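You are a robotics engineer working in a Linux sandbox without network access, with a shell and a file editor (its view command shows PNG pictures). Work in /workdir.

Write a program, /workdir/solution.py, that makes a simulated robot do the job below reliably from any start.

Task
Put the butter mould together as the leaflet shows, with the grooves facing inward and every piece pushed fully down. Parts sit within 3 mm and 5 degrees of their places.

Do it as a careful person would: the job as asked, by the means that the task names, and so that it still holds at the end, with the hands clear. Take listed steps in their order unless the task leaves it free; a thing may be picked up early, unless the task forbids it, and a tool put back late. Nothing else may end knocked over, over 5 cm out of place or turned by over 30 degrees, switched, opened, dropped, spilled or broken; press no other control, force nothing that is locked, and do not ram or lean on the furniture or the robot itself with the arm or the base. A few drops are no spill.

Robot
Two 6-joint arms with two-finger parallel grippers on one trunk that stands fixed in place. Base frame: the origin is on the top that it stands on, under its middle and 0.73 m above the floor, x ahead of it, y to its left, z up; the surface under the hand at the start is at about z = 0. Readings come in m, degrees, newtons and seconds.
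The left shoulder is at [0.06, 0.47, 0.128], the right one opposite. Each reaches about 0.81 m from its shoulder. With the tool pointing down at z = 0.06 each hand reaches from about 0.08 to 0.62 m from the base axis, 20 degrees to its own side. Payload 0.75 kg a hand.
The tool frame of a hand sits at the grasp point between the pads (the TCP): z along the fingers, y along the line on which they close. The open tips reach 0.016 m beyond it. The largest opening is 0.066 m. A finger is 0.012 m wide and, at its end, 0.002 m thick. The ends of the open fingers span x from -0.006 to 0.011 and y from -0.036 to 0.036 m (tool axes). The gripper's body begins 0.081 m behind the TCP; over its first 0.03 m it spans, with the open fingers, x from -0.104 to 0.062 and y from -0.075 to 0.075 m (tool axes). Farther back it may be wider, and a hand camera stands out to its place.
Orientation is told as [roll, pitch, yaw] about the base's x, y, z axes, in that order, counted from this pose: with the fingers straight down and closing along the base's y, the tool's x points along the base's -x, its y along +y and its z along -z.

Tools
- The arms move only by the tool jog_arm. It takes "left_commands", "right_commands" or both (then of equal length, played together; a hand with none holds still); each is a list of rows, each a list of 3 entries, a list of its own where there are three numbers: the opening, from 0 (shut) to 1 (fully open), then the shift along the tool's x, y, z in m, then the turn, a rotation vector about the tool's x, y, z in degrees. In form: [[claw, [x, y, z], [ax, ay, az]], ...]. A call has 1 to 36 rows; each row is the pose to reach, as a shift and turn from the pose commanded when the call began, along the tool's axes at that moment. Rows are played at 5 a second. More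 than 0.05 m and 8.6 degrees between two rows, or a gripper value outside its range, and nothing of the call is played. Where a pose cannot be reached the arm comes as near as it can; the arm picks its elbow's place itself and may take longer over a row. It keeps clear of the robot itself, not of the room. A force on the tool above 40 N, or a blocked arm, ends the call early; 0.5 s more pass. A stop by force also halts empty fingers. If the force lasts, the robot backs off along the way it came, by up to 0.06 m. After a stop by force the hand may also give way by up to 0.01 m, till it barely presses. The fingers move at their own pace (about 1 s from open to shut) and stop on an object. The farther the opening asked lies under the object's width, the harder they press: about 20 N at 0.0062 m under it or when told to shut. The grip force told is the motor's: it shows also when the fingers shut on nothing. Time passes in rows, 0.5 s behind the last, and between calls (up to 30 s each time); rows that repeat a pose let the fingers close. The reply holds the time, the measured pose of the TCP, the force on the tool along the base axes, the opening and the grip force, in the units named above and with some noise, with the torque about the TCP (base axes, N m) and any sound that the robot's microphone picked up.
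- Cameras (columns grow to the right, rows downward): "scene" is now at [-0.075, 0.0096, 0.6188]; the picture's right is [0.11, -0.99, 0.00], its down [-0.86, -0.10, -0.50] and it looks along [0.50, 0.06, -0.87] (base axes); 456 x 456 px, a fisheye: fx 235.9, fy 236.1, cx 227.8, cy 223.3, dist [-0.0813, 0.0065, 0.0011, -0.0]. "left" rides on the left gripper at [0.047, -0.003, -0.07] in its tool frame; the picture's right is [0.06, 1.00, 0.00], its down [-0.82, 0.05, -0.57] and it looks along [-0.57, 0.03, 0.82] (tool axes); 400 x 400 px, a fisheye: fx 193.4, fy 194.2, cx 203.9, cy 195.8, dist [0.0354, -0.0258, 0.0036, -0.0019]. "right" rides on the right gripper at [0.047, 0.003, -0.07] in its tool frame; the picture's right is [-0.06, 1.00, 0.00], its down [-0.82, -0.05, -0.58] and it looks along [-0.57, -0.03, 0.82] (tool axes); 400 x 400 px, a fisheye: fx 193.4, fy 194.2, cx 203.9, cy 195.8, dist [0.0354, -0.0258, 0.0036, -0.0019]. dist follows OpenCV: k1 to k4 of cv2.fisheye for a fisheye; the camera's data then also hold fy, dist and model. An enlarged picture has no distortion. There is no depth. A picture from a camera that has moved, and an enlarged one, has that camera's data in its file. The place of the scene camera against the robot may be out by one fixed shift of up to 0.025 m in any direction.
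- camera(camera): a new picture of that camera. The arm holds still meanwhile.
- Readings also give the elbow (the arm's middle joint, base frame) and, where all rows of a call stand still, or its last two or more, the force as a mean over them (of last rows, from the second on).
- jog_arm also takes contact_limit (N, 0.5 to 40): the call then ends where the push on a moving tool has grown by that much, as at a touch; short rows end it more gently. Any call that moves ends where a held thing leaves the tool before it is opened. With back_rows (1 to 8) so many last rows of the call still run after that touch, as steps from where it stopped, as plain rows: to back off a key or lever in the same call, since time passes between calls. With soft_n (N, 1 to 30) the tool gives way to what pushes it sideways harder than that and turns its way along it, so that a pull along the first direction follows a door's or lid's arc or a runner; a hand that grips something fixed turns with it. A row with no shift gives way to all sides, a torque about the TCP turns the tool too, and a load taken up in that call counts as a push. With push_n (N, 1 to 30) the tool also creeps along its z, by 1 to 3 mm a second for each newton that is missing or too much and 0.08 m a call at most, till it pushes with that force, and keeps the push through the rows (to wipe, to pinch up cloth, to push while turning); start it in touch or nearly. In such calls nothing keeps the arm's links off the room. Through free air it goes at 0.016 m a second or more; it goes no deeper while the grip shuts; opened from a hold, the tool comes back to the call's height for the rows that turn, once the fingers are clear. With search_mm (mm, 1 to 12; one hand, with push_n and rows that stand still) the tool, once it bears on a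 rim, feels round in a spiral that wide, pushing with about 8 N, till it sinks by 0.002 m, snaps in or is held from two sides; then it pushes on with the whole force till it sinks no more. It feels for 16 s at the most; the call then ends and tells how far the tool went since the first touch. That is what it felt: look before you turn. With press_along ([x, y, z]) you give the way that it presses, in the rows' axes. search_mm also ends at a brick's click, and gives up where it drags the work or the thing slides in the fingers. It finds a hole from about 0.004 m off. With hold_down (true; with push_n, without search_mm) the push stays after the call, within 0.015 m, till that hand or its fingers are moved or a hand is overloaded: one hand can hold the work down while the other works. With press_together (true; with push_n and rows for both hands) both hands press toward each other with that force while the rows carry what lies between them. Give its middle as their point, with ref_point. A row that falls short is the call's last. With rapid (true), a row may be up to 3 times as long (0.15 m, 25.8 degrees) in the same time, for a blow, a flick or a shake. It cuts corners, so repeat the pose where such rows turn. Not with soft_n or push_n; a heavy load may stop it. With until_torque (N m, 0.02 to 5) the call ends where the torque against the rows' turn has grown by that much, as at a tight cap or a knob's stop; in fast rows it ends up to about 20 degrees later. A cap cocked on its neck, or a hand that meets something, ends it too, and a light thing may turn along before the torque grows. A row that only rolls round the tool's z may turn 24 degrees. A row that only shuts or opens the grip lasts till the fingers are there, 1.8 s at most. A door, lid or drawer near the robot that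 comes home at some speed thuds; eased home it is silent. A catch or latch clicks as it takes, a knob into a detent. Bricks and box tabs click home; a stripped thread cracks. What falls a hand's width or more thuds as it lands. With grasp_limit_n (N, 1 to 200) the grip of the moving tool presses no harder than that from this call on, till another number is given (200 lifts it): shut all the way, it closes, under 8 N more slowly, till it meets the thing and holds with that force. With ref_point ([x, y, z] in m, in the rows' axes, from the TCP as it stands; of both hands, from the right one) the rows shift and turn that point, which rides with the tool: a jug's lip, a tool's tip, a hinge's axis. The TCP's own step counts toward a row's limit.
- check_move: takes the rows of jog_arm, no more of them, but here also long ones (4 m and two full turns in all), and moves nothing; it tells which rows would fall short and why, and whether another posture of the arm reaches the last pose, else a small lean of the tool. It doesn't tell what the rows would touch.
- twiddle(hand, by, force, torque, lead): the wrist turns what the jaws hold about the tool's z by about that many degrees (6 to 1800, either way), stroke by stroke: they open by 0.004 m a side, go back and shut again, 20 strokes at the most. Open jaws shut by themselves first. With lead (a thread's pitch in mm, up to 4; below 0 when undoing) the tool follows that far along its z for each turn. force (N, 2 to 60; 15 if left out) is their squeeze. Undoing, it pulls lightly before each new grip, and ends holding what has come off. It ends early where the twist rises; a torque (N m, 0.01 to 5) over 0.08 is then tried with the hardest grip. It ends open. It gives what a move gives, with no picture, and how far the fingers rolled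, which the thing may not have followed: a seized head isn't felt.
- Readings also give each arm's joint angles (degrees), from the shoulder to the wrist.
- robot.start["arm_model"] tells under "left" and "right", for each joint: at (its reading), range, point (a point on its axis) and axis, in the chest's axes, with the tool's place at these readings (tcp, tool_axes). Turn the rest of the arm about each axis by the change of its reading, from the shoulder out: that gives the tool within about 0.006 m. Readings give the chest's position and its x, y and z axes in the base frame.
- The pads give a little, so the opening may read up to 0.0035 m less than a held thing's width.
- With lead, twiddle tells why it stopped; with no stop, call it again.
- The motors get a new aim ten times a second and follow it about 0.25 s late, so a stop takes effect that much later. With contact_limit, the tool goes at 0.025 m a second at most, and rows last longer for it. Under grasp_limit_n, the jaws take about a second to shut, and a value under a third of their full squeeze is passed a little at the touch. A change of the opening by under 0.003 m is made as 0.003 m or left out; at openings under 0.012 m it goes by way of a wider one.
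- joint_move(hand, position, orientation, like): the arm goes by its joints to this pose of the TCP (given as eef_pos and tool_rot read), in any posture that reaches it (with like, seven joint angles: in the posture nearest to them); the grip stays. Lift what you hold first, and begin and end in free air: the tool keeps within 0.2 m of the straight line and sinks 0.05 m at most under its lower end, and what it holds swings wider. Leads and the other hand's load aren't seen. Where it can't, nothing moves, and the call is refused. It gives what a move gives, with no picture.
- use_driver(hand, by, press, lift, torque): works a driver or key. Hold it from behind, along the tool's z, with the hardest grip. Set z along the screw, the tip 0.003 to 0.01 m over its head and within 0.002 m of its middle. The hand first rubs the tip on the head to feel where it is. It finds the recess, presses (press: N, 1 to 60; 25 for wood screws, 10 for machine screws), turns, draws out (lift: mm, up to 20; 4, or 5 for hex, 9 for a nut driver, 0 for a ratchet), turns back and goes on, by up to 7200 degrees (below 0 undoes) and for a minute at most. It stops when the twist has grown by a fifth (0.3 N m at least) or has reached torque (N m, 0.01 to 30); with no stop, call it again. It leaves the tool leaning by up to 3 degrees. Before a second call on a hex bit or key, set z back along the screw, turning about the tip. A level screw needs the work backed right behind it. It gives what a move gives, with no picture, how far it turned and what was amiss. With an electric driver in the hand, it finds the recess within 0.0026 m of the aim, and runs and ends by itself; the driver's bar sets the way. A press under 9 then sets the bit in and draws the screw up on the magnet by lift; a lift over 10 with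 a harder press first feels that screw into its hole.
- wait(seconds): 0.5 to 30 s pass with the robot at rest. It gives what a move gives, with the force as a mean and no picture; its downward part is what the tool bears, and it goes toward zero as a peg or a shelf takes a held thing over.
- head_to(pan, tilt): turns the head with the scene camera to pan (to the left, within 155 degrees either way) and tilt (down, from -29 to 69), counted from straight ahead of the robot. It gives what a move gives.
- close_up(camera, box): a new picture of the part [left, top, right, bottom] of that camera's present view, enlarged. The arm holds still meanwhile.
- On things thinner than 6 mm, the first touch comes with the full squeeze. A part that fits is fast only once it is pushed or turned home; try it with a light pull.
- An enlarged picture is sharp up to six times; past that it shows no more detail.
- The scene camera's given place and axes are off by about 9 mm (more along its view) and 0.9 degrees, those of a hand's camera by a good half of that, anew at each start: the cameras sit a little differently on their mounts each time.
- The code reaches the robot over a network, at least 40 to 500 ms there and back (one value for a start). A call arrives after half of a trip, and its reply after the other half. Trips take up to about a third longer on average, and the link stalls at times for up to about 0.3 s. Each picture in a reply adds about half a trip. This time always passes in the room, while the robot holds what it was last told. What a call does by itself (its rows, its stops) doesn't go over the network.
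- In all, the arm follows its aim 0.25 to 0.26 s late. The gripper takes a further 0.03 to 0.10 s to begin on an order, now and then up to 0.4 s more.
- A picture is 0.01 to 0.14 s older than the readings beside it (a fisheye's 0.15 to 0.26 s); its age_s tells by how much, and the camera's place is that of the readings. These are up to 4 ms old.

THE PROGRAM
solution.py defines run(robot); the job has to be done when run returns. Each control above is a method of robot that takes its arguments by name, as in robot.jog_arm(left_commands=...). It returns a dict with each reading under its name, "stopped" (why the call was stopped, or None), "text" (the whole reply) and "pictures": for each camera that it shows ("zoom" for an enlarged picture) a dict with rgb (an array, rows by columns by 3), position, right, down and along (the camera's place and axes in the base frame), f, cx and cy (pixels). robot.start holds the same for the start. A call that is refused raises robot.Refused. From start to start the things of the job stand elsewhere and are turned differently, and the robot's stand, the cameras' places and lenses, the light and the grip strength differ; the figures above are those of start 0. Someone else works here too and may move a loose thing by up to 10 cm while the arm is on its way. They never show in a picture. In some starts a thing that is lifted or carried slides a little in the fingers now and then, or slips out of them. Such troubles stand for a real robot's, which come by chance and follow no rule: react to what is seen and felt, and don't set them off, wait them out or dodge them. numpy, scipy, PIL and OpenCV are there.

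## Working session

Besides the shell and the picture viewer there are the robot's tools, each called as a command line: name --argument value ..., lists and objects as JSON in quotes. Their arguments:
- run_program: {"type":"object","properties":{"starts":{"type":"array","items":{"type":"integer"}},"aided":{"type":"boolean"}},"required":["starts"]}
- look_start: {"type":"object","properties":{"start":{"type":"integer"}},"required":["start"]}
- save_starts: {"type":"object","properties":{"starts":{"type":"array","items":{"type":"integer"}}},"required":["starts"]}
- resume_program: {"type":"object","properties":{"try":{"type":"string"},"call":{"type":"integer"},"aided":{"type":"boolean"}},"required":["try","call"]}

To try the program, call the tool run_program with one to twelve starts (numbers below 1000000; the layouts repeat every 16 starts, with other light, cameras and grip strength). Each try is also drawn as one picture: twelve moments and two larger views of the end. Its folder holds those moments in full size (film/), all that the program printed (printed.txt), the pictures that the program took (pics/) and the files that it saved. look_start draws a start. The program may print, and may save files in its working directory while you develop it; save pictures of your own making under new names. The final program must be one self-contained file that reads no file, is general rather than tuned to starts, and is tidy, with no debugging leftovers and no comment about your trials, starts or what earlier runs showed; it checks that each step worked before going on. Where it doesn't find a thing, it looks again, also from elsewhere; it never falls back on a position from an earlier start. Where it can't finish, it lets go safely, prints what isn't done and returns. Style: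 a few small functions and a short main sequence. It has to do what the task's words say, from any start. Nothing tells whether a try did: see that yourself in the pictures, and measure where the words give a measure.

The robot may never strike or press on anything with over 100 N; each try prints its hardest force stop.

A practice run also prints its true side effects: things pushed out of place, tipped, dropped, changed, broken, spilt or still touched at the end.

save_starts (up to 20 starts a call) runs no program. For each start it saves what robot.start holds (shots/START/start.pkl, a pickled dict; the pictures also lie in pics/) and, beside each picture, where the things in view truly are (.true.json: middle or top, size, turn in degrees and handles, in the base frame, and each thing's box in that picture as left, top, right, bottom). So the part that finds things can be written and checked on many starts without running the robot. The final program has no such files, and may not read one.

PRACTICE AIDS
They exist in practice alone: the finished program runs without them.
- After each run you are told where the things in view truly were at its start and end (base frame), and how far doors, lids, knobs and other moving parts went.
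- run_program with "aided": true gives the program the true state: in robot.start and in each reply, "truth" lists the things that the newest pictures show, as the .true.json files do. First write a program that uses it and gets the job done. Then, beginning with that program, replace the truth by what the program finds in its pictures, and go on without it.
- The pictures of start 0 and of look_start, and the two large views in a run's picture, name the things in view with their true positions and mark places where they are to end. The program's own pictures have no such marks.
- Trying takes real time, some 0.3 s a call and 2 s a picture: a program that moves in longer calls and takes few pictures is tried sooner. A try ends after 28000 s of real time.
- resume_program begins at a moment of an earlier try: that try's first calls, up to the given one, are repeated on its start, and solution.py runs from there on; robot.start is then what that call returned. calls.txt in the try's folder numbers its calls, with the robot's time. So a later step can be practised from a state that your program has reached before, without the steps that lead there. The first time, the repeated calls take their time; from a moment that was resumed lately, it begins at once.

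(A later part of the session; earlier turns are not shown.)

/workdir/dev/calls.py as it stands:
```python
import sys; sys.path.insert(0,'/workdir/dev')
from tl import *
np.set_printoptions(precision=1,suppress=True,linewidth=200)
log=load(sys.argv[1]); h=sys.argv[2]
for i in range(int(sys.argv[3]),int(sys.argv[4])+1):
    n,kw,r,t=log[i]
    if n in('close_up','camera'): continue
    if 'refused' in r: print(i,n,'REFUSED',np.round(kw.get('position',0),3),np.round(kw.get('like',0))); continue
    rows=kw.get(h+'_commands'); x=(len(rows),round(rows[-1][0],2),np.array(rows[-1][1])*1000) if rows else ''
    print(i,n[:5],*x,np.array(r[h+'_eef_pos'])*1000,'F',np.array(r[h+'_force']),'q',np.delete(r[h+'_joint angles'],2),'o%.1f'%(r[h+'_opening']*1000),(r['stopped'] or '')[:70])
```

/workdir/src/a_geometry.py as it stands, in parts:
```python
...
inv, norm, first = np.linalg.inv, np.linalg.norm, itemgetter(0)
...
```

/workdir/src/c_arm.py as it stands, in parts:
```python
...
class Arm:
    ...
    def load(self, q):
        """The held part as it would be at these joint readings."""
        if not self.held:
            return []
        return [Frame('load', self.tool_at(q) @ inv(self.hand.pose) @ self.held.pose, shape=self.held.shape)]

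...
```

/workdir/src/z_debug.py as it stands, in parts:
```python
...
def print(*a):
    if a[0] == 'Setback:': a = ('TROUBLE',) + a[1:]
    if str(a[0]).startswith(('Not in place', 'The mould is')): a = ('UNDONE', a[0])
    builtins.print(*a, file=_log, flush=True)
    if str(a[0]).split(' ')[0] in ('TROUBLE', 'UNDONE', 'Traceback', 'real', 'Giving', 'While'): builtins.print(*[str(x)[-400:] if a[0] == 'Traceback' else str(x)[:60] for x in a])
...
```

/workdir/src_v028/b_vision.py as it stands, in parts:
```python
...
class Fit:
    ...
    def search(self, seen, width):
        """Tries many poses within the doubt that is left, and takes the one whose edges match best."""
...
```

```bash
cd /workdir && python3 dev/sum.py 031; sed -i "s#sorted(glob.glob('/workdir/runs/030_start\*'))+.*:#sorted(glob.glob('/workdir/runs/031_start*')):#" /tmp/fr3.py; python3 /tmp/fr3.py; grep -h "PLAN" runs/031_start53/debug.txt; python3 - <<'E'
import pickle,numpy as np
np.set_printoptions(precision=1,suppress=True,linewidth=200)
log=pickle.load(open('/workdir/runs/031_start53/log.pkl','rb'))
last=None
for n,(name,kw,r,_) in enumerate(log):
    if 'refused' in r: print(n,np.array(kw['position'])*1e3,np.array(kw['like']),'from',np.array(last['left_eef_pos'])*1e3,np.array(last['left_joint angles']),r['refused'][:200])
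    elif 'left_eef_pos' in r: last=r
E
```

```text
031_start50 |Ll30 ppLhhsR |Ll30 pp L4/0.9 hhsR |El0(relay) ppLL |Er0 ppLhhsR |Er20 ppLhhsR |Yr0 ppLhhsR |Yr0 pp L4/1.0 hhsR |Pr0 ppLhhsR UNDONE The mould is put together.
031_start51 |Ll0 ppLhhsR |Ll0 ppLhhs(2.3 0.6 5.2) hsR |El0 ppLhhsR |El10 ppLhhsR |Yl0 pp L5/0.9 hhsR |Yr20 pp !right arm stopped: stopped in row 5 (right hand): th! 
   HUNT@373 {387 False [ 91 -36 51] [164 -0 95] bottom -0.8 scene y 218/0.84 | right y 332/0.52 merit 0.36} {387 True [ 91 -36 -0] [ -0 0 -85] bottom -0.0 scene y 217/0.91 | right y 303/0.89 merit 0.94} |Yr20 pp L4/1.0 hhsR |Pr20 ppLhhsR UNDONE The mould is put together.
031_start52 |Ll10 ppLhhsR |Ll10 pp L4/0.9 hhs(2.8 0.9 4.4) hsR |El0 ppLhhsR |Er20 pppLhhs(-1.8 0.0 51.2) hhsR |Yr0 ppLhhsR |Yr10 pp L4/1.0 hsR |Pr0 ppLhhsR(-1.4 0.1 6.3) !the presser did not stay down! |Pr0 pppLhsR UNDONE The mould is put together.
031_start53 |Ll0 ppL !left arm stopped: stopped (left hand): the held thin! 
   HUNT@54 {68 True [182 254 22] [-90 0 -96] bottom 14.1 scene l 435/0.93 | left l 380/0.88 merit 0.70} |Ll0(fallen SHOVE) pp 
   HUNT@84 {101 True [196 370 17] [-90 -6 -97] bottom -1.0 scene l 431/0.94 | left l 420/0.87 merit 0.96} |Ll31(fallen 60) p !left arm refused to move: it found no way there; not! 
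   HUNT@110 {123 True [196 370 17] [-90 -6 -97] bottom -1.2 scene l 436/0.93 | left l 409/0.90 merit 0.96} |Ll20(fallen 60) p !left arm refused to move: it found no way there; not! 
   HUNT@132 {145 True [196 370 17] [-90 -6 -97] bottom -1.1 scene l 436/0.94 | left l 428/0.93 merit 1.02} |Ll31(fallen 60) p !left arm refused to move: it found no way there; not! 
   HUNT@155 {169 True [196 370 17] [-90 -6 -97] bottom -1.0 scene l 436/0.94 | left l 426/0.89 merit 0.99} |Ll28(fallen 60) pp !the fingers do not get round the long board! 
   HUNT@183 {199 True [196 370 17] [-90 -6 -97] bottom -0.9 scene l 436/0.94 | left l 429/0.87 merit 0.97} |Ll11(fallen 60) p !left arm refused to move: it found no way there; not! 
   HUNT@208 {221 True [196 370 17] [-90 -6 -97] bottom -0.9 scene l 436/0.94 | left l 428/0.88 merit 1.00} |Ll6(fallen 60) p !left arm refused to move: it found no way there; not! 
   HUNT@230 {243 True [196 370 17] [-90 -6 -97] bottom -0.9 scene l 431/0.94 | left l 422/0.94 merit 1.01} |Ll36(fallen 60) p !left arm refused to move: it found no way there; not! 
   HUNT@252 {265 True [196 370 17] [-90 -6 -97] bottom -1.0 scene l 436/0.94 | left l 426/0.88 merit 0.99} |Ll0(fallen 60) p !left arm refused to move: it found no way there; not! Giving up: too many setbacks UNDONE Not in place: long board, long board, end board, end board, yoke, yoke, presser.
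031_start54 |Ll10 ppLhhsR |Ll10 ppLhhsR |El0 pp L4/0.9 hhs(-1.1 -1.0 52.1) hsR |El0(relay) ppLL |Er0 ppLhhsR |Yr0 ppLhhsR |Yr0 ppLhhsR |Pr0 ppLhhsR UNDONE The mould is put together.
031_start55 |Ll0 ppLhhsR |Ll10 ppLhhsR |El0 ppLhhsR |El20 ppLhhsR |Yl0 ppLhhsR |Yr20 pp L5/1.0 !right arm refused to move: it found no way there; no! L4/1.0 |Yr22(relay) L7/1.0 |Yr20 ppLhhsR |Pr30 !the presser is not where it was expected! 
   HUNT@479 {492 True [ 411 -186 -1] [-0 0 -3] bottom -0.0 scene p 314/0.95 | right p 235/1.00 merit 0.81} |Pr30 ppLhhsR UNDONE The mould is put together.
031_start56 |Ll10 ppLhhsR |Ll10 ppLhhsR |El0 ppLhhsR |El0(relay) ppLL |Er0 ppLhhsR |Yr10 ppLhsR |Yr20 ppL !right arm stopped: stopped (right hand): the held th! 
   HUNT@401 {414 True [ 144 -253 9] [-90 -0 -61] bottom -0.0 scene y 331/0.80 | right y 285/0.87 merit 0.93} |Yr8(fallen 12) ppL MEET ppL |Yl2 hhsR |Pr0 ppLhhsR UNDONE The mould is put together.
031_start57 |Ll0 ppLhhsR |Ll0 ppLhhsR |El0 ppLhhsR |El0 ppLhhsR |Yr20 ppLhhhsR |Yl0 pp L6/0.9 hhsR |Pr30 ppLhhsR UNDONE The mould is put together.
31
mean [-0.28 -0.45 -0.1  -0.21] sd [0.48 0.54 0.67 0.56]
tan2 vs waist err [-1.14 -0.18] -0.5023850271187296 waist err [-0.31 -0.21 -0.04  0.27  0.37]
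rad2 vs shoulder err [-0.3  -0.56] -0.2764384966792494
200 10 rad [-0.29 -0.61] [0.46 0.43] tan [-0.23 -0.24] [0.54 0.34] shoulder moved in last cmd 0.5 dq [0.   1.4  3.08] cmd [-0.6   1.3   1.58]
420 4 rad [-0.12 -0.12] [0.6  0.42] tan [-0.16 -0.27] [0.4  0.59] shoulder moved in last cmd 0.5 dq [-0.03  1.08  2.83] cmd [0.   1.3  1.62]
470 9 rad [-0.49 -0.19] [0.32 0.56] tan [0.2  0.13] [0.52 0.41] shoulder moved in last cmd 0.33 dq [0.01 0.72 3.27] cmd [0.78 1.3  1.86]
520 5 rad [ 0.15 -0.58] [0.42 0.37] tan [-0.01 -0.24] [1.04 0.71] shoulder moved in last cmd 0.4 dq [0.   0.26 3.94] cmd [0.2  0.26 2.05]
560 3 rad [-0.49 -0.88] [0.13 0.61] tan [-0.63 -0.95] [0.46 0.33] shoulder moved in last cmd 0.33 dq [ 0.   -0.37  5.27] cmd [-0.33 -1.3   2.74]
PLAN long board left 0.35 tilt 0 [ 0.17 -0.05  0.02]
PLAN long board left fallen tilt 0 SHOVE [0.02 0.12 0.  ]
PLAN long board left fallen tilt 31 60 [66. 14.] [-33.3    3.78  30.  ] [-0.    0.   -1.    0.42  0.91  0.  ]
PLAN long board left fallen tilt 20 60 [66. 12.] [-22.39   3.43  30.  ] [-0.    0.   -1.    0.24  0.97  0.  ]
PLAN long board left fallen tilt 31 60 [66. 11.] [-24.33   1.08  30.  ] [ 0.   -0.    1.    0.42  0.91  0.  ]
PLAN long board left fallen tilt 28 60 [66. 11.] [-42.07   2.    30.  ] [ 0.   -0.    1.    0.37  0.93  0.  ]
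PLAN long board left fallen tilt 11 60 [66. 12.] [-43.56   3.57  30.  ] [-0.    0.   -1.    0.08  1.    0.  ]
PLAN long board left fallen tilt 6 60 [66. 11.] [-47.54   2.69  30.  ] [ 0.   -0.    1.   -0.02  1.    0.  ]
PLAN long board left fallen tilt 36 60 [66. 13.] [-48.8   3.1  30. ] [-0.    0.   -1.    0.5   0.87  0.  ]
PLAN long board left fallen tilt 0 60 [66. 10.] [-30.31   1.15  30.  ] [-0.    0.   -1.   -0.12  0.99  0.  ]
110 [223.8 420.1  41.2] [-17.2 -15.    0.  152.6  33.5  60.5  47.5] from [226.1 425.2  53.9] [-18.5 -17.5   0.  151.2  32.2  63.5  49.1] it found no way there; nothing moved
132 [222.1 403.   43.4] [ -0.8 -21.4   0.  152.8  25.2  54.5  69.3] from [223.8 407.6  55.7] [ -2.3 -23.6   0.  151.3  24.1  57.9  70.3] it found no way there; nothing moved
155 [223.1 405.3  44.7] [ -12.7  -16.     0.   152.6   34.8   60.4 -129.2] from [225.6 410.6  57.6] [ -14.1  -18.2    0.   151.    33.2   63.6 -127.5] it found no way there; nothing moved
208 [224.  418.3  42.3] [  4.4 -23.1   0.  152.1  14.2  52.7  81.5] from [225.1 422.6  54.2] [  3.  -25.1   0.  150.7  13.5  56.1  82.1] it found no way there; nothing moved
230 [223.7 414.3  43.1] [ 12.2 -23.4   0.  151.5   7.2  52.2 -87. ] from [224.6 417.9  55.2] [ 11.4 -25.3   0.  150.    6.4  55.6 -86.1] it found no way there; nothing moved
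252 [226.4 437.4  37.3] [-25.7  -8.7   0.  150.6  34.3  64.2  38.2] from [230.1 443.5  50.5] [-26.8 -11.    0.  148.8  32.9  67.2  40. ] it found no way there; nothing moved
275 [221.4 400.1  46. ] [ 23.2 -23.    0.  150.2   0.2  53.  109.7] from [222.4 403.6  58. ] [ 22.6 -24.8   0.  148.8  -0.4  56.4 109.1] it found no way there; nothing moved
```

View /workdir/runs/031_start53/film.png

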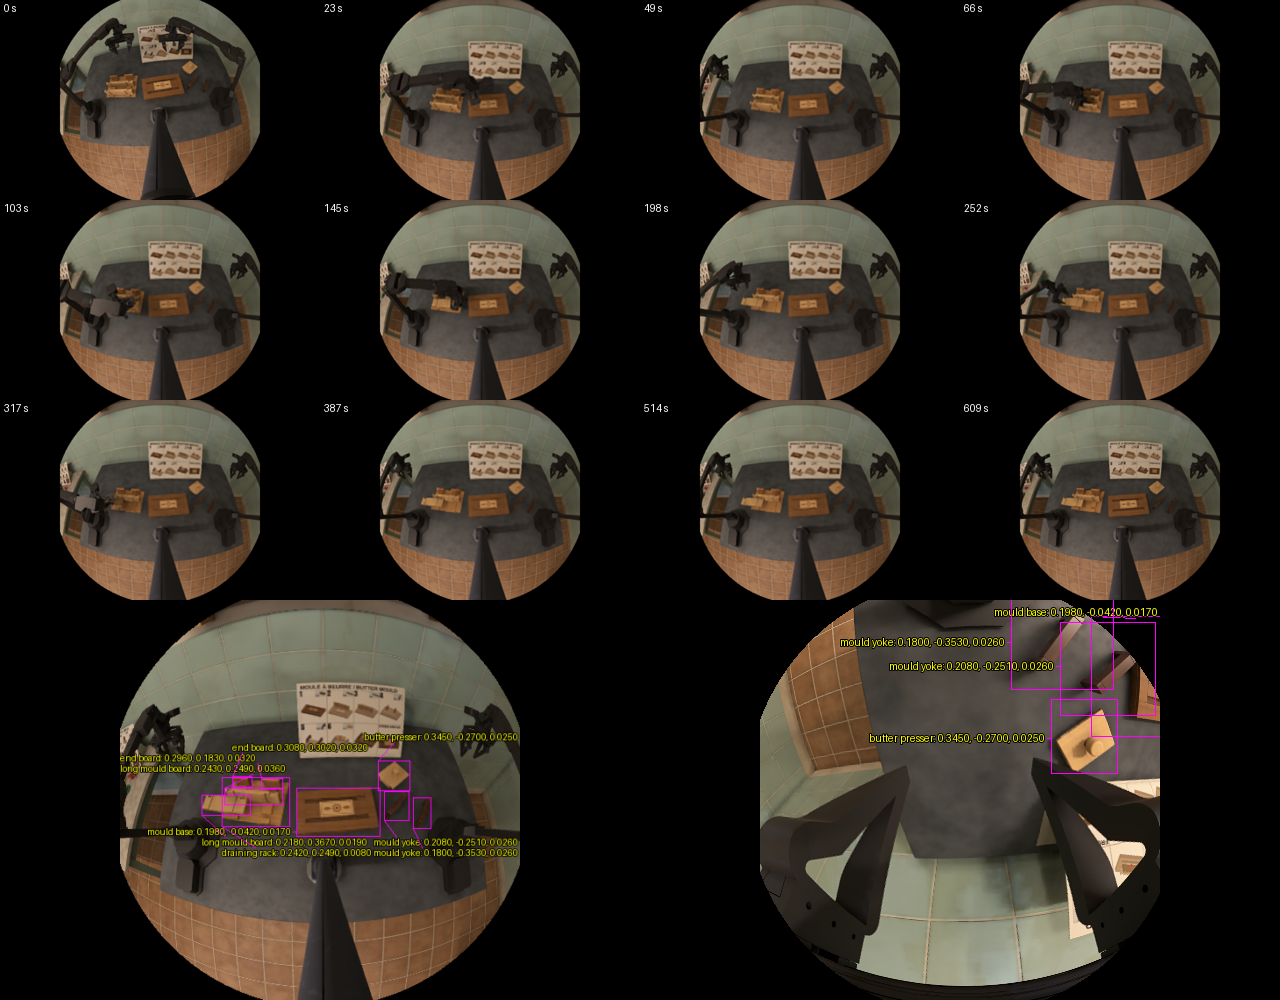

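```bash
cd /workdir/dev && cat > x3.py <<'E'
from lib import *
import re
np.set_printoptions(precision=0,suppress=True,linewidth=200)
rows=[]
for d in sorted(glob.glob('/workdir/runs/0[1-3]*_start*')):
    if not os.path.exists(d+'/log.pkl'): continue
    try: log=pickle.load(open(d+'/log.pkl','rb'))
    except Exception as e: continue
    last=None
    for n,e in enumerate(log):
        if not e: continue
        name,kw,r=e[:3]
        if name=='joint_move' and last is not None:
            h=kw['hand']; o='left' if h=='right' else 'right'
            rows.append((d[-11:].strip('/'),n,h,'refused' in r,kw.get('like'),kw['position'],kw['orientation'],last[h+'_joint angles'],last[o+'_joint angles'],r.get('refused','')))
        if name=='jog_arm' and 'text' in r and re.search('short|near|itself|reach',r['text']):
            print('JOG',d[-11:],n,[l for l in r['text'].split('\n') if re.search('short|near|itself|reach',l)][0][:260])
        if 'left_joint angles' in r: last=r
pickle.dump(rows,open('/tmp/moves.pkl','wb'))
print(len(rows))
for r in rows:
    if r[3]: print(r[0],r[1],r[2],np.array(r[5])*1e3,np.array(r[4]),'from',np.array(r[7]),r[9][:40])
E
sed -i '1a import os' x3.py; python3 x3.py 2>&1 | tail -60
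```

```text
JOG 022_start23 645 right hand out of reach, approached as far as the arm can: row 5 (row 5: the arm would meet the robot's body; short by 0.007 m and 0.0 degrees)
JOG 028_start30 447 right hand out of reach, approached as far as the arm can: row 5 (row 5: the arm would meet the robot's body; short by 0.006 m and 0.0 degrees)
JOG 031_start53 183 left hand out of reach, approached as far as the arm can: row 3 (row 3: the arm would meet the robot's body; short by 0.007 m and 0.0 degrees)
11337
020_start23 532 right [397. -34. 237.] [  57.   33.    0.   41.  -13.   92. -131.] from [ 74.  20.   0.  81.  11.  62. 152.] it found no way there; nothing moved
020_start23 541 right [410. -16. 204.] [  57.   37.    0.   41.  -13.   88. -132.] from [ 74.  16.   0.  81.  11.  66. 152.] it found no way there; nothing moved
020_start23 550 right [409. -17. 201.] [  57.   37.    0.   41.  -13.   88. -132.] from [ 74.  12.   0.  81.  11.  70. 153.] it found no way there; nothing moved
021_start22 353 right [276.  -2. 300.] [ 70.  11.   0.  68. -14.  70. -94.] from [ 59.  46.   0.  48.   6.  78. 143.] it found no way there; nothing moved
022_start23 315 left [402.  40. 215.] [  58.   37.    0.   39.  -19.   96. -115.] from [32. 22.  0. 73. 16. 52. 11.] it found no way there; nothing moved
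022_start23 607 right [414. -30. 325.] [  55.   19.    0.   54.  -12.   69. -101.] from [59. 21.  0. 73. -0. 60. 25.] it found no way there; nothing moved
029_start39 735 right [419.  -1. 157.] [  58.   39.    0.   48.  -17.   77. -129.] from [ 73.  28.   0.  52.  11.  65. -51.] it found no way there; nothing moved
031_start53 110 left [224. 420.  41.] [-17. -15.   0. 153.  34.  61.  48.] from [-18. -18.   0. 151.  32.  64.  49.] it found no way there; nothing moved
031_start53 132 left [222. 403.  43.] [ -1. -21.   0. 153.  25.  55.  69.] from [ -2. -24.   0. 151.  24.  58.  70.] it found no way there; nothing moved
031_start53 155 left [223. 405.  45.] [ -13.  -16.    0.  153.   35.   60. -129.] from [ -14.  -18.    0.  151.   33.   64. -128.] it found no way there; nothing moved
031_start53 208 left [224. 418.  42.] [  4. -23.   0. 152.  14.  53.  82.] from [  3. -25.   0. 151.  14.  56.  82.] it found no way there; nothing moved
031_start53 230 left [224. 414.  43.] [ 12. -23.   0. 151.   7.  52. -87.] from [ 11. -25.   0. 150.   6.  56. -86.] it found no way there; nothing moved
031_start53 252 left [226. 437.  37.] [-26.  -9.   0. 151.  34.  64.  38.] from [-27. -11.   0. 149.  33.  67.  40.] it found no way there; nothing moved
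031_start53 275 left [221. 400.  46.] [ 23. -23.   0. 150.   0.  53. 110.] from [ 23. -25.   0. 149.  -0.  56. 109.] it found no way there; nothing moved
031_start55 374 right [417.  -4. 170.] [  57.   40.    0.   43.  -13.   82. -131.] from [ 71.  26.   0.  61.   7.  49. -62.] it found no way there; nothing moved
```

```bash
cd /workdir/dev && cat > x4.py <<'E'
from lib import *
np.set_printoptions(precision=0,suppress=True,linewidth=200)
rows=pickle.load(open('/tmp/moves.pkl','rb')); out=[]
for run,n,h,ref,like,pos,ori,_,_,_ in rows:
    sh=np.array([.06,.47 if h=='left' else -.47,.128]); R=Rotation.from_euler('xyz',ori,degrees=True).as_matrix()@np.diag([-1.,1,-1]); p=np.array(pos)
    rr=lambda b:np.hypot(*(p-b*R[:,2]-sh)[:2])*1e3; zz=lambda b:(p-b*R[:,2])[2]*1e3
    ax=np.array([p-b*R[:,2] for b in np.linspace(0,.2,21)])
    d=min(norm(a-np.r_[sh[:2],np.clip(a[2],0,.128)]) for a in ax)*1e3
    out.append((d,ref,run,n,like[3] if like else 0,rr(0),zz(0),rr(.1),zz(.1),rr(.2),zz(.2),like[6] if like else 0))
out.sort()
for o in out[:45]: print('%.0f'%o[0],'REFUSED' if o[1] else '       ',o[2],o[3],np.array(o[4:]))
print([ '%.0f'%o[0] for o in out if o[1]])
E
python3 x4.py; cd ..; python3 dev/calls.py 028_start30 right 443 448;  python3 dev/calls.py 022_start23 right 641 646;  python3 dev/calls.py 031_start53 left 179 184
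```

```text
127         031_start50 122 [135. 124. 155. 152. 251. 180. 347. -17.]
133         022_start23 656 [ 142.  129.  159.  130.  245.  151.  330. -129.]
139         020_start16 52 [144. 139. 136. 135. 236. 131. 336. 109.]
142         028_start30 460 [138. 139. 159. 151. 246. 177. 332. 134.]
144         020_start24 53 [138. 143. 145. 156. 244. 168. 343. 135.]
148         022_start23 636 [147. 148. 102. 149. 197. 157. 292. -65.]
148         031_start53 121 [133. 131. 197. 143. 284. 170. 371. 132.]
150         022_start23 640 [150. 150.  83. 151. 177. 158. 272. -66.]
150         022_start23 641 [152. 150.  71. 151. 165. 158. 260. -65.]
151         022_start23 647 [153. 153.  62. 151. 157. 157. 252. -65.]
151         030_start43 418 [131. 147. 162. 178. 257. 210. 352. 127.]
154         031_start50 123 [141. 154. 132. 164. 218. 186. 305.  53.]
154         021_start22 455 [127. 145. 182. 189. 265. 238. 348. -20.]
155         028_start30 438 [147. 157. 105. 152. 200. 155. 294.  63.]
156         028_start30 443 [151. 159.  77. 155. 171. 157. 265.  64.]
156         028_start30 442 [149. 159.  88. 155. 183. 157. 277.  65.]
157         028_start30 449 [152. 162.  67. 156. 161. 157. 256.  65.]
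158         020_start19 53 [145. 159. 116. 155. 216. 151. 315. -57.]
161         021_start18 40 [154. 184. 112. 144. 200. 111. 287. 108.]
161         031_start53 99 [139. 160. 148. 166. 235. 185. 322. 129.]
161         031_start53 263 [139. 160. 147. 167. 234. 187. 321. 130.]
162         030_start46 360 [145. 162. 107. 159. 207. 156. 307. 102.]
162         031_start53 167 [138. 160. 148. 168. 235. 189. 322. 130.]
162         030_start46 365 [149. 163.  77. 161. 177. 159. 277. 104.]
162         031_start53 197 [138. 161. 149. 168. 236. 188. 323. 130.]
162         031_start53 219 [138. 161. 149. 168. 235. 188. 322. 130.]
162         031_start50 41 [154. 186. 113. 145. 200. 111. 287. 111.]
162         030_start46 364 [147. 163.  89. 161. 189. 159. 289. 105.]
163         030_start46 371 [152. 165.  60. 162. 160. 159. 260. 104.]
163         022_start23 618 [146. 163.  75. 175. 168. 194. 261.  43.]
163         022_start23 617 [142. 163. 108. 174. 202. 191. 296.  45.]
164         022_start23 621 [148. 164.  56. 176. 148. 195. 241.  40.]
164         022_start23 620 [146. 164.  68. 177. 161. 195. 254.  41.]
164         031_start50 46 [157. 200.  86. 159. 173. 124. 260. 108.]
164         021_start18 45 [157. 200.  86. 159. 173. 124. 261. 108.]
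164         021_start18 185 [157. 206. 146. 145. 209. 107. 273. 103.]
165         030_start46 374 [141. 165. 133. 160. 233. 155. 332. 104.]
165         020_start18 53 [159. 219.  56. 175. 143. 135. 230. 104.]
165         021_start18 51 [159. 218.  56. 175. 143. 136. 230. 105.]
165         027_start27 395 [136. 165. 106. 195. 202. 225. 297. 117.]
165         022_start23 665 [143. 165.  87. 179. 180. 198. 273.  42.]
165         028_start37 428 [ 144.  166.  108.  163.  208.  161.  308. -102.]
165         020_start21 437 [ 149.  165.   74.  165.  174.  165.  274. -103.]
165         020_start21 436 [ 147.  166.   86.  165.  186.  165.  286. -102.]
165         022_start23 673 [148. 165.  56. 176. 149. 193. 242.  40.]
['168', '169', '170', '170', '170', '172', '176', '528', '556', '561', '565', '572', '573', '573', '576']
443 joint [ 179.8 -366.6   76.8] F [0.  1.4 3.1] q [ 16.1 -30.5 151.   21.4  65.3  63.8] o35.7 
444 wait [ 179.6 -366.6   76.4] F [-0.5  2.5  3.1] q [ 16.1 -30.5 151.   21.4  65.3  63.8] o35.7 
447 jog_a 6 0.55 [ 1.5 -1.7 22.3] [ 178.3 -363.5   64.8] F [ 1.3 -0.1  3.8] q [ 17.6 -29.  152.6  21.9  61.7  63.9] o35.7 
448 wait [ 178.  -363.5   64.6] F [ 0.4 -1.   2.4] q [ 17.6 -29.  152.7  21.9  61.7  63.9] o35.7 
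641 joint [  97.2 -325.3   70.6] F [-1.7 -0.2  2.9] q [ 99.7 -29.4 151.5 -19.5  66.  -65. ] o35.8 
642 wait [  97.4 -325.4   70.3] F [-0.4  1.2  1.7] q [ 99.6 -29.4 151.5 -19.6  65.9 -65. ] o35.8 
645 jog_a 6 0.55 [ 0.5  0.  21.9] [ 100.8 -326.    60.1] F [-1.8  0.7  2.7] q [ 98.3 -28.3 153.1 -20.2  62.7 -64.9] o35.8 
646 wait [ 100.9 -326.3   59.9] F [-0.4  0.4  3. ] q [ 98.3 -28.3 153.1 -20.2  62.7 -64.9] o35.8 
179 joint [224.7 422.   43.2] F [0.5 1.8 3.2] q [ -14.4  -16.8  152.1   30.5   59.5 -127.5] o66.0 
180 wait [224.5 421.9  42.9] F [1.4 0.9 3. ] q [ -14.4  -16.8  152.2   30.6   59.4 -127.5] o66.0 
183 jog_a 5 1.0 [ 0.5 -0.1 18.1] [224.1 421.4  40.4] F [1.1 1.8 3.1] q [ -14.3  -16.3  152.5   30.9   58.8 -127.9] o66.0 
184 wait [223.8 421.2  40.2] F [0.  1.  3.1] q [ -14.3  -16.3  152.5   30.9   58.8 -127.9] o66.0 
```

```bash
cd /workdir; cat src/e_plan.py
```

```text
# ---------------------------------------------------------------- planning grasps and carries

Grasp = namedtuple('Grasp', 'tool width opening depth cost')
Way = namedtuple('Way', 'cost arm grasp pose')
# For a pinch from the top: height of the fingertips, width there, and how far off the middle it may be, in mm.
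PINCHES = {LONG_BOARD: (34, 14, 36), END_BOARD: (32, 10, 20), YOKE: (37.6, 18, 28), PRESSER: (33, 26, 0)}
LIFT = 40 * MM
TABLE_TOP = Frame('table', shape=TABLE)


def encloses(shape, tool, width):
    """Whether nearly shut fingers have a part between them without touching it, even if they are a little off."""
    hands = [piece for s in SIDES for piece in gripper(Frame('hand', tool @ shift(5 * MM * s)), width)]
    return clearance(hands, [Frame('part', shape=shape)]) > 0


@lru_cache(None)
def grasps(shape):
    """Ways to pinch a part from its top, in its own frame."""
    height, width, aside = MM * np.array(PINCHES[shape])
    spins, found = range(0, 360, 30 if shape is PRESSER else 180), []
    for along, spin, tilt in itertools.product({0, -aside, aside}, spins, DEG * np.arange(-60, 61, 10)):
        tool = shift(along, 0, height) @ turn('z', spin * DEG) @ turn('y', tilt) @ FINGERS_DOWN @ shift(*-FINGERTIP)
        depth = (shape.high[2] - height) / np.cos(tilt) + 5 * MM * abs(np.tan(tilt))
        if encloses(shape, tool, width + 12 * MM):
            found.append(Grasp(tool, width, width + 18 * MM, depth, 2.0 * bool(along)))
    return found


def odd_grasps(part):
    """Random ways to pinch any two opposite faces of a part as it lies."""
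    shape, down, way_in = part.shape, -part.pose[2, :3], np.arange(0, 0.09, 1 * MM)
    for _ in range(6000):
        (low, high), axis = RANDOM.choice(shape.corners)[[0, -1]], RANDOM.integers(3)
        across, width = np.eye(3)[axis] * RANDOM.choice(SIDES), (high - low)[axis]
        tip = (low + high) / 2 + RANDOM.uniform(-1, 1, 3) * (1 - abs(across)) * ((high - low) / 2 - 3 * MM).clip(0)
        tool = shift(*tip)
        tool[:3, :3] = Rotation.align_vectors([across, down], [(0, 1, 0), (0, 0, 1)], [np.inf, 1])[0].as_matrix()
        tool = tool @ turn('y', RANDOM.uniform(-40, 40) * DEG)
        depth = way_in[shape.distance(tip - np.outer(way_in, tool[:3, 2])) < 2 * MM].max()
        opening = min(width + RANDOM.uniform(8, 18) * MM, FULL_OPENING)
        lever = norm(np.cross(tip - shape.points.mean(0), across))
        if opening - width > 5 * MM and depth > 8 * MM:
            cost = (lever / (33 * MM)) ** 2 + 10 * MM / (opening - width) + (12 * MM / depth) ** 2
            yield Grasp(tool @ shift(*-FINGERTIP), width, opening, depth, cost)


def lean_of(tool):
    """The angle between the fingers and straight down."""
    return np.arccos(np.clip(-tool[2, 2], -1, 1))


def drawn_back(tool, grasp, gap):
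    return tool @ shift(z=-grasp.depth - gap)


def stations(arm, pose, grasp, rise):
    """Joint readings for holding a part at a pose, for holding it above, and for coming off it."""
    tool = pose @ grasp.tool
    return np.array([arm.joints(p) for p in (tool, shift(z=rise) @ tool, drawn_back(tool, grasp, 30 * MM))])


def reach_cost(arm, pose, grasp, rise):
    """How awkward it is for an arm to take or leave a part at a pose."""
    lean = lean_of(pose @ grasp.tool)
    if lean > 65 * DEG:
        return np.inf
    q = stations(arm, pose, grasp, rise)
    if not within_reach(q) or q[:, 2].min() < 18 * DEG or abs(q - q[0]).max() > 50 * DEG:
        return np.inf
    return ((lean / (30 * DEG)) ** 2 + (25 * DEG / q[:, 2].min()) ** 2
            + max(0, abs(q[0, 5]) / DEG - 155) / 5 + max(0, 25 - abs(q[0, 4]) / DEG) / 5)


def fits(bench, arm, part, pose, grasp, rise):
    """Whether the arm can take or leave a part at a pose without touching anything else."""
    others = [t for t in bench.things if t is not part] + bench.fixtures + [TABLE_TOP]
    bodies = (arm.body(q, grasp.opening - 4 * MM) for q in stations(arm, pose, grasp, rise))
    return all(clearance(body[:3], others) > 10 * MM and clearance(body[3:], others) > 0.5 * MM for body in bodies)


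def holds_at(bench, pose, choice):
    """(cost, arm, grasp) for each grasp that an arm reaches. Grasps like those that failed cost more."""
    def penalty(grasp):
        return 2 * sum(norm(step_between(pose @ grasp.tool, tool) / spread(15, 20)) < 1 for tool in bench.failed)
    rated = [(reach_cost(arm, pose, grasp, LIFT) / 2 + grasp.cost + penalty(grasp), arm, grasp)
             for arm in bench.arms for grasp in choice]
    return sorted((hold for hold in rated if hold[0] < np.inf), key=first)


def free_holds(bench, part, pose, choice):
    return ((cost, arm, grasp) for cost, arm, grasp in holds_at(bench, pose, choice)
            if encloses(part.shape, grasp.tool, grasp.opening) and fits(bench, arm, part, pose, grasp, LIFT))


def present_hold(arm):
    return 0, arm, arm.grasp._replace(tool=inv(arm.held.pose) @ arm.hand.pose)


def best_carry(bench, part, holds, targets, rise):
    ways = [Way(cost + reach_cost(arm, pose, grasp, rise), arm, grasp, pose)
            for cost, arm, grasp in holds for pose in targets]
    return next((way for way in sorted(ways, key=first)[:20]
                 if way.cost < np.inf and fits(bench, way.arm, part, way.pose, way.grasp, rise)), None)


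def relays(bench, part, holds, attitude):
    """Ways to set a part down on free spots of the table."""
    others = [t for t in bench.things if t is not part] + bench.fixtures
    for x, y, yaw in RANDOM.uniform([0.1, -0.3, -np.pi], [0.5, 0.3, np.pi], (1000 if holds else 0, 3)):
        spot = shift(x, y) @ turn('z', yaw) @ part.shape.resting(attitude)
        way = clearance([Frame('spot', spot, shape=part.shape)], others) > 20 * MM and best_carry(
            bench, part, holds, [spot], LIFT)
        if way:
            yield way


def spare_spot(bench, part, holds, attitude):
    return min(itertools.islice(relays(bench, part, holds, attitude), 10), key=first, default=None)


def plan(bench, part, holds, seats, rise):
    """The next carry for a part: to one of its seats, or to a spot from where a seat is in easier reach."""
    direct = best_carry(bench, part, holds, seats, rise)
    if direct and direct.cost < 4:
        return direct
    options = [(direct.cost - 2, direct)] if direct else []
    central = [grasp for grasp in grasps(part.shape) if not grasp.cost]
    for way in itertools.islice(relays(bench, part, holds[:12], np.eye(4)), 25):
        onward = best_carry(bench, part, holds_at(bench, way.pose, central), seats, rise)
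        if onward and fits(bench, onward.arm, part, way.pose, onward.grasp, LIFT):
            options.append((way.cost + onward.cost, way))
    return min(options, key=first, default=(0, None))[1]


def meeting(bench, part, giver, hold):
    """The way for the other hand to take a part by its top, somewhere in the air, from the hand that holds it."""
    taker, side, ways = bench.other(giver), np.sign(giver.shoulder[1]), []
    for grasp in grasps(part.shape):
        fingers, tilt = [hold.tool[:3, 2], grasp.tool[:3, 2]], lean_of(grasp.tool) / DEG
        if tilt < 45 and -0.6 < np.dot(*fingers) < 0.6 and clearance(
                *(gripper(Frame('hand', g.tool), g.opening) for g in (hold, grasp))) > 6 * MM:
            between = shift(0.3, 0, 0.24)
            between[:3, :3] = Rotation.align_vectors([(0, -side, -1), (0, side, -1)], fingers)[0].as_matrix()
            for pose in (nudged(between, step) for step in RANDOM.normal(size=(8, 6)) * spread(40, 15)):
                cost = reach_cost(giver, pose, hold, 0) + reach_cost(taker, pose, grasp, 0)
                ways.append(Way(cost + 2 * grasp.cost + (tilt / 20) ** 2, taker, grasp, pose))
    obstacles = [t for t in bench.things if t is not part] + bench.fixtures + [TABLE_TOP]
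    for way in sorted((way for way in ways if way.cost < np.inf), key=first)[:30]:
        giving, taking = (arm.body(arm.joints(way.pose @ g.tool)) for arm, g in ((giver, hold), (taker, way.grasp)))
        if (clearance(giving + taking + [Frame('load', way.pose, shape=part.shape)], obstacles) > 30 * MM
                and min(clearance(giving[:2], taking), clearance(giving, taking[:2])) > 30 * MM):
            return way
    return None


def shoves(bench, part, choice):
    """Random ways for the fingertips to push a part sideways, rated by how well it can be pinched afterwards."""
    others = [t for t in bench.things if t is not part] + bench.fixtures
    middle, corners = apply(part.pose, part.shape.middle), apply(part.pose, part.shape.corners)
    least = min(clearance([part], others), 0) - 2 * MM
    for heading, length, tilt in RANDOM.uniform([-np.pi, 0.04, -30 * DEG], [np.pi, 0.16, 30 * DEG], (4000, 3)):
        onward = turn('z', heading)[:3, 0]
        poses = [shift(*onward * along) @ part.pose for along in np.linspace(0, length, 8)]
        tip = middle + onward * (((corners - middle) @ onward).min() - 12 * MM)
        tool = shift(*tip[:2], corners[..., 2].min() + 4 * MM) @ turn('z', heading + RANDOM.choice([0, np.pi]))
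        grasp = Grasp(inv(part.pose) @ tool @ turn('y', tilt) @ FINGERS_DOWN @ shift(*-FINGERTIP), 0, 14 * MM, 0.03, 0)
        arm = bench.arms[RANDOM.integers(2)]
        cost = max(reach_cost(arm, pose, grasp, 0) for pose in poses) / 2 + 15 * length
        if cost < 5 and all(clearance([Frame('part', pose, shape=part.shape)], others) > least
                            and fits(bench, arm, part, pose, grasp, 0) for pose in poses):
            yield Way(cost + next(free_holds(bench, part, poses[-1], choice), [30])[0], arm, grasp, poses[-1])


# ---------------------------------------------------------------- moving about

LEVERS = np.array([5, 5, 3, 2, 2.5, 1.2])


def waypoints(arm, goal):
    """Joint readings above both ends of a move, and some at random in between."""
    ends, lift = (arm.q, goal), np.array([0, -1, 0, 0, 1, 0]) * DEG
    stops = [arm.joints(shift(z=z) @ arm.tool_at(q)) for q in ends for z in (0.03, 0.07, 0.12, 0.18)]
    stops += [q + k * lift for q in ends for k in (6, 14, 22)]
    for _ in range(50):
        detour = RANDOM.uniform([-25, -40, -25, 0, 0, -50], [25, 0, 35, 0, 0, 50]) * DEG
        detour[4] = -detour[1] - detour[2]
        stops.append(arm.q + RANDOM.uniform(-0.2, 1.2, 6).clip(0, 1) * (goal - arm.q) + detour)
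    return [q for q in stops if within_reach(q)]


def route(bench, arm, goal):
    """The shortest chain of waypoints to a goal that keeps clear of everything."""
    other = bench.other(arm)
    obstacles = bench.things + bench.fixtures + [TABLE_TOP] + other.body() + other.load(other.q)

    def room(q):
        return clearance(arm.body(q)[1:] + arm.load(q), obstacles)
    stops = np.array([arm.q, goal] + [q for q in waypoints(arm, goal) if room(q) > 24 * MM])
    ends = np.r_[room(arm.q), room(goal), np.ones(len(stops) - 2)]
    needed = np.minimum(np.minimum.outer(ends, ends) - 2 * MM, 22 * MM)
    lengths = norm((stops[:, None] - stops) * LEVERS, axis=2)
    costs = 0.3 + lengths * (1 + (22 * MM - needed) / (10 * MM))

    @lru_cache(None)
    def blocked(a, b):
        along = RANDOM.permutation(np.linspace(stops[a], stops[b], 3 + int(lengths[a, b] / 0.15)))
        return any(room(q) < needed[a, b] for q in along)
    while (onward := dijkstra(costs, indices=1, return_predecessors=True)[1])[0] > 0:
        path = [0]
        while path[-1] != 1:
            path.append(onward[path[-1]])
        leg = next((leg for leg in zip(path, path[1:]) if blocked(*leg)), None)
        if not leg:
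            return stops[path[1:]]
        costs[leg] = costs[leg[::-1]] = np.inf
    raise Trouble(f'no free way for the {arm.name} arm')


def travel(bench, arm, goal):
    for stop in route(bench, arm, goal):
        for q in np.linspace(arm.q, stop, 2 + int(abs(stop - arm.q).max() / (100 * DEG)))[1:]:
            arm.swing(q)


def park(bench, arm):
    aside = arm.joints(shift(0.3, np.sign(arm.shoulder[1]) * 0.5, 0.24) @ FINGERS_DOWN)
    if abs(arm.q - aside).max() > 6 * DEG:
        travel(bench, arm, aside)


def viewpoint(arm, point, bearing, elevation, distance, above=20 * DEG):
    """Joint readings that put a point in the hand's picture, by an angle beyond its fingertips."""
    tool = turn('z', bearing) @ turn('y', elevation - 55 * DEG - above) @ FINGERS_DOWN
    ray = np.array([np.cos(bearing) * np.cos(elevation), np.sin(bearing) * np.cos(elevation), -np.sin(elevation)])
    tool[:3, 3] = point - distance * ray - apply(tool, arm.camera.local[:3, 3])
    return arm.joints(tool)


def watch(bench, arm, sight, busy, elevations, variety):
    """Brings an arm to where it sees a thing best, past the pieces of the busy arm. Tells whether it could."""
    middle, points = (apply(sight.pose, a) for a in (sight.shape.middle, sight.shape.outline))
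    screens = [(t.shape, inv(t.pose)) for t in bench.things + bench.fixtures[:1] + busy]
    options = []
    for bearing, elevation, distance in itertools.product(range(0, 360, 15), elevations, (0.23, 0.3, 0.38)):
        q = viewpoint(arm, middle, bearing * DEG, elevation * DEG, distance)
        if within_reach(q) and q[2] > 20 * DEG and abs(q[4]) > 12 * DEG and abs(q[3]) < 80 * DEG:
            eye = (arm.tool_at(q) @ arm.camera.local)[:3, 3]
            slant = abs(np.sin(bearing * DEG - np.arctan2(sight.pose[1, 0], sight.pose[0, 0])))
            hidden = np.any([shape.hides(apply(back, eye), apply(back, points), 0) for shape, back in screens], 0)
            merit = (0.5 + min(slant, 0.8)) * np.cos(elevation * DEG) / distance ** 0.7 * (1 - hidden.mean()) ** 2
            options.append((merit * RANDOM.uniform(1, 1 + variety), q))
    obstacles = bench.things + bench.fixtures + [TABLE_TOP, sight] + busy
    free = (q for _, q in sorted(options, key=first, reverse=True) if clearance(arm.body(q), obstacles) > 28 * MM)
    for q in itertools.islice(free, 3):
        try:
            travel(bench, arm, q)
            return True
        except Trouble as trouble:
            print('Trying another viewpoint:', trouble)
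    return False
```

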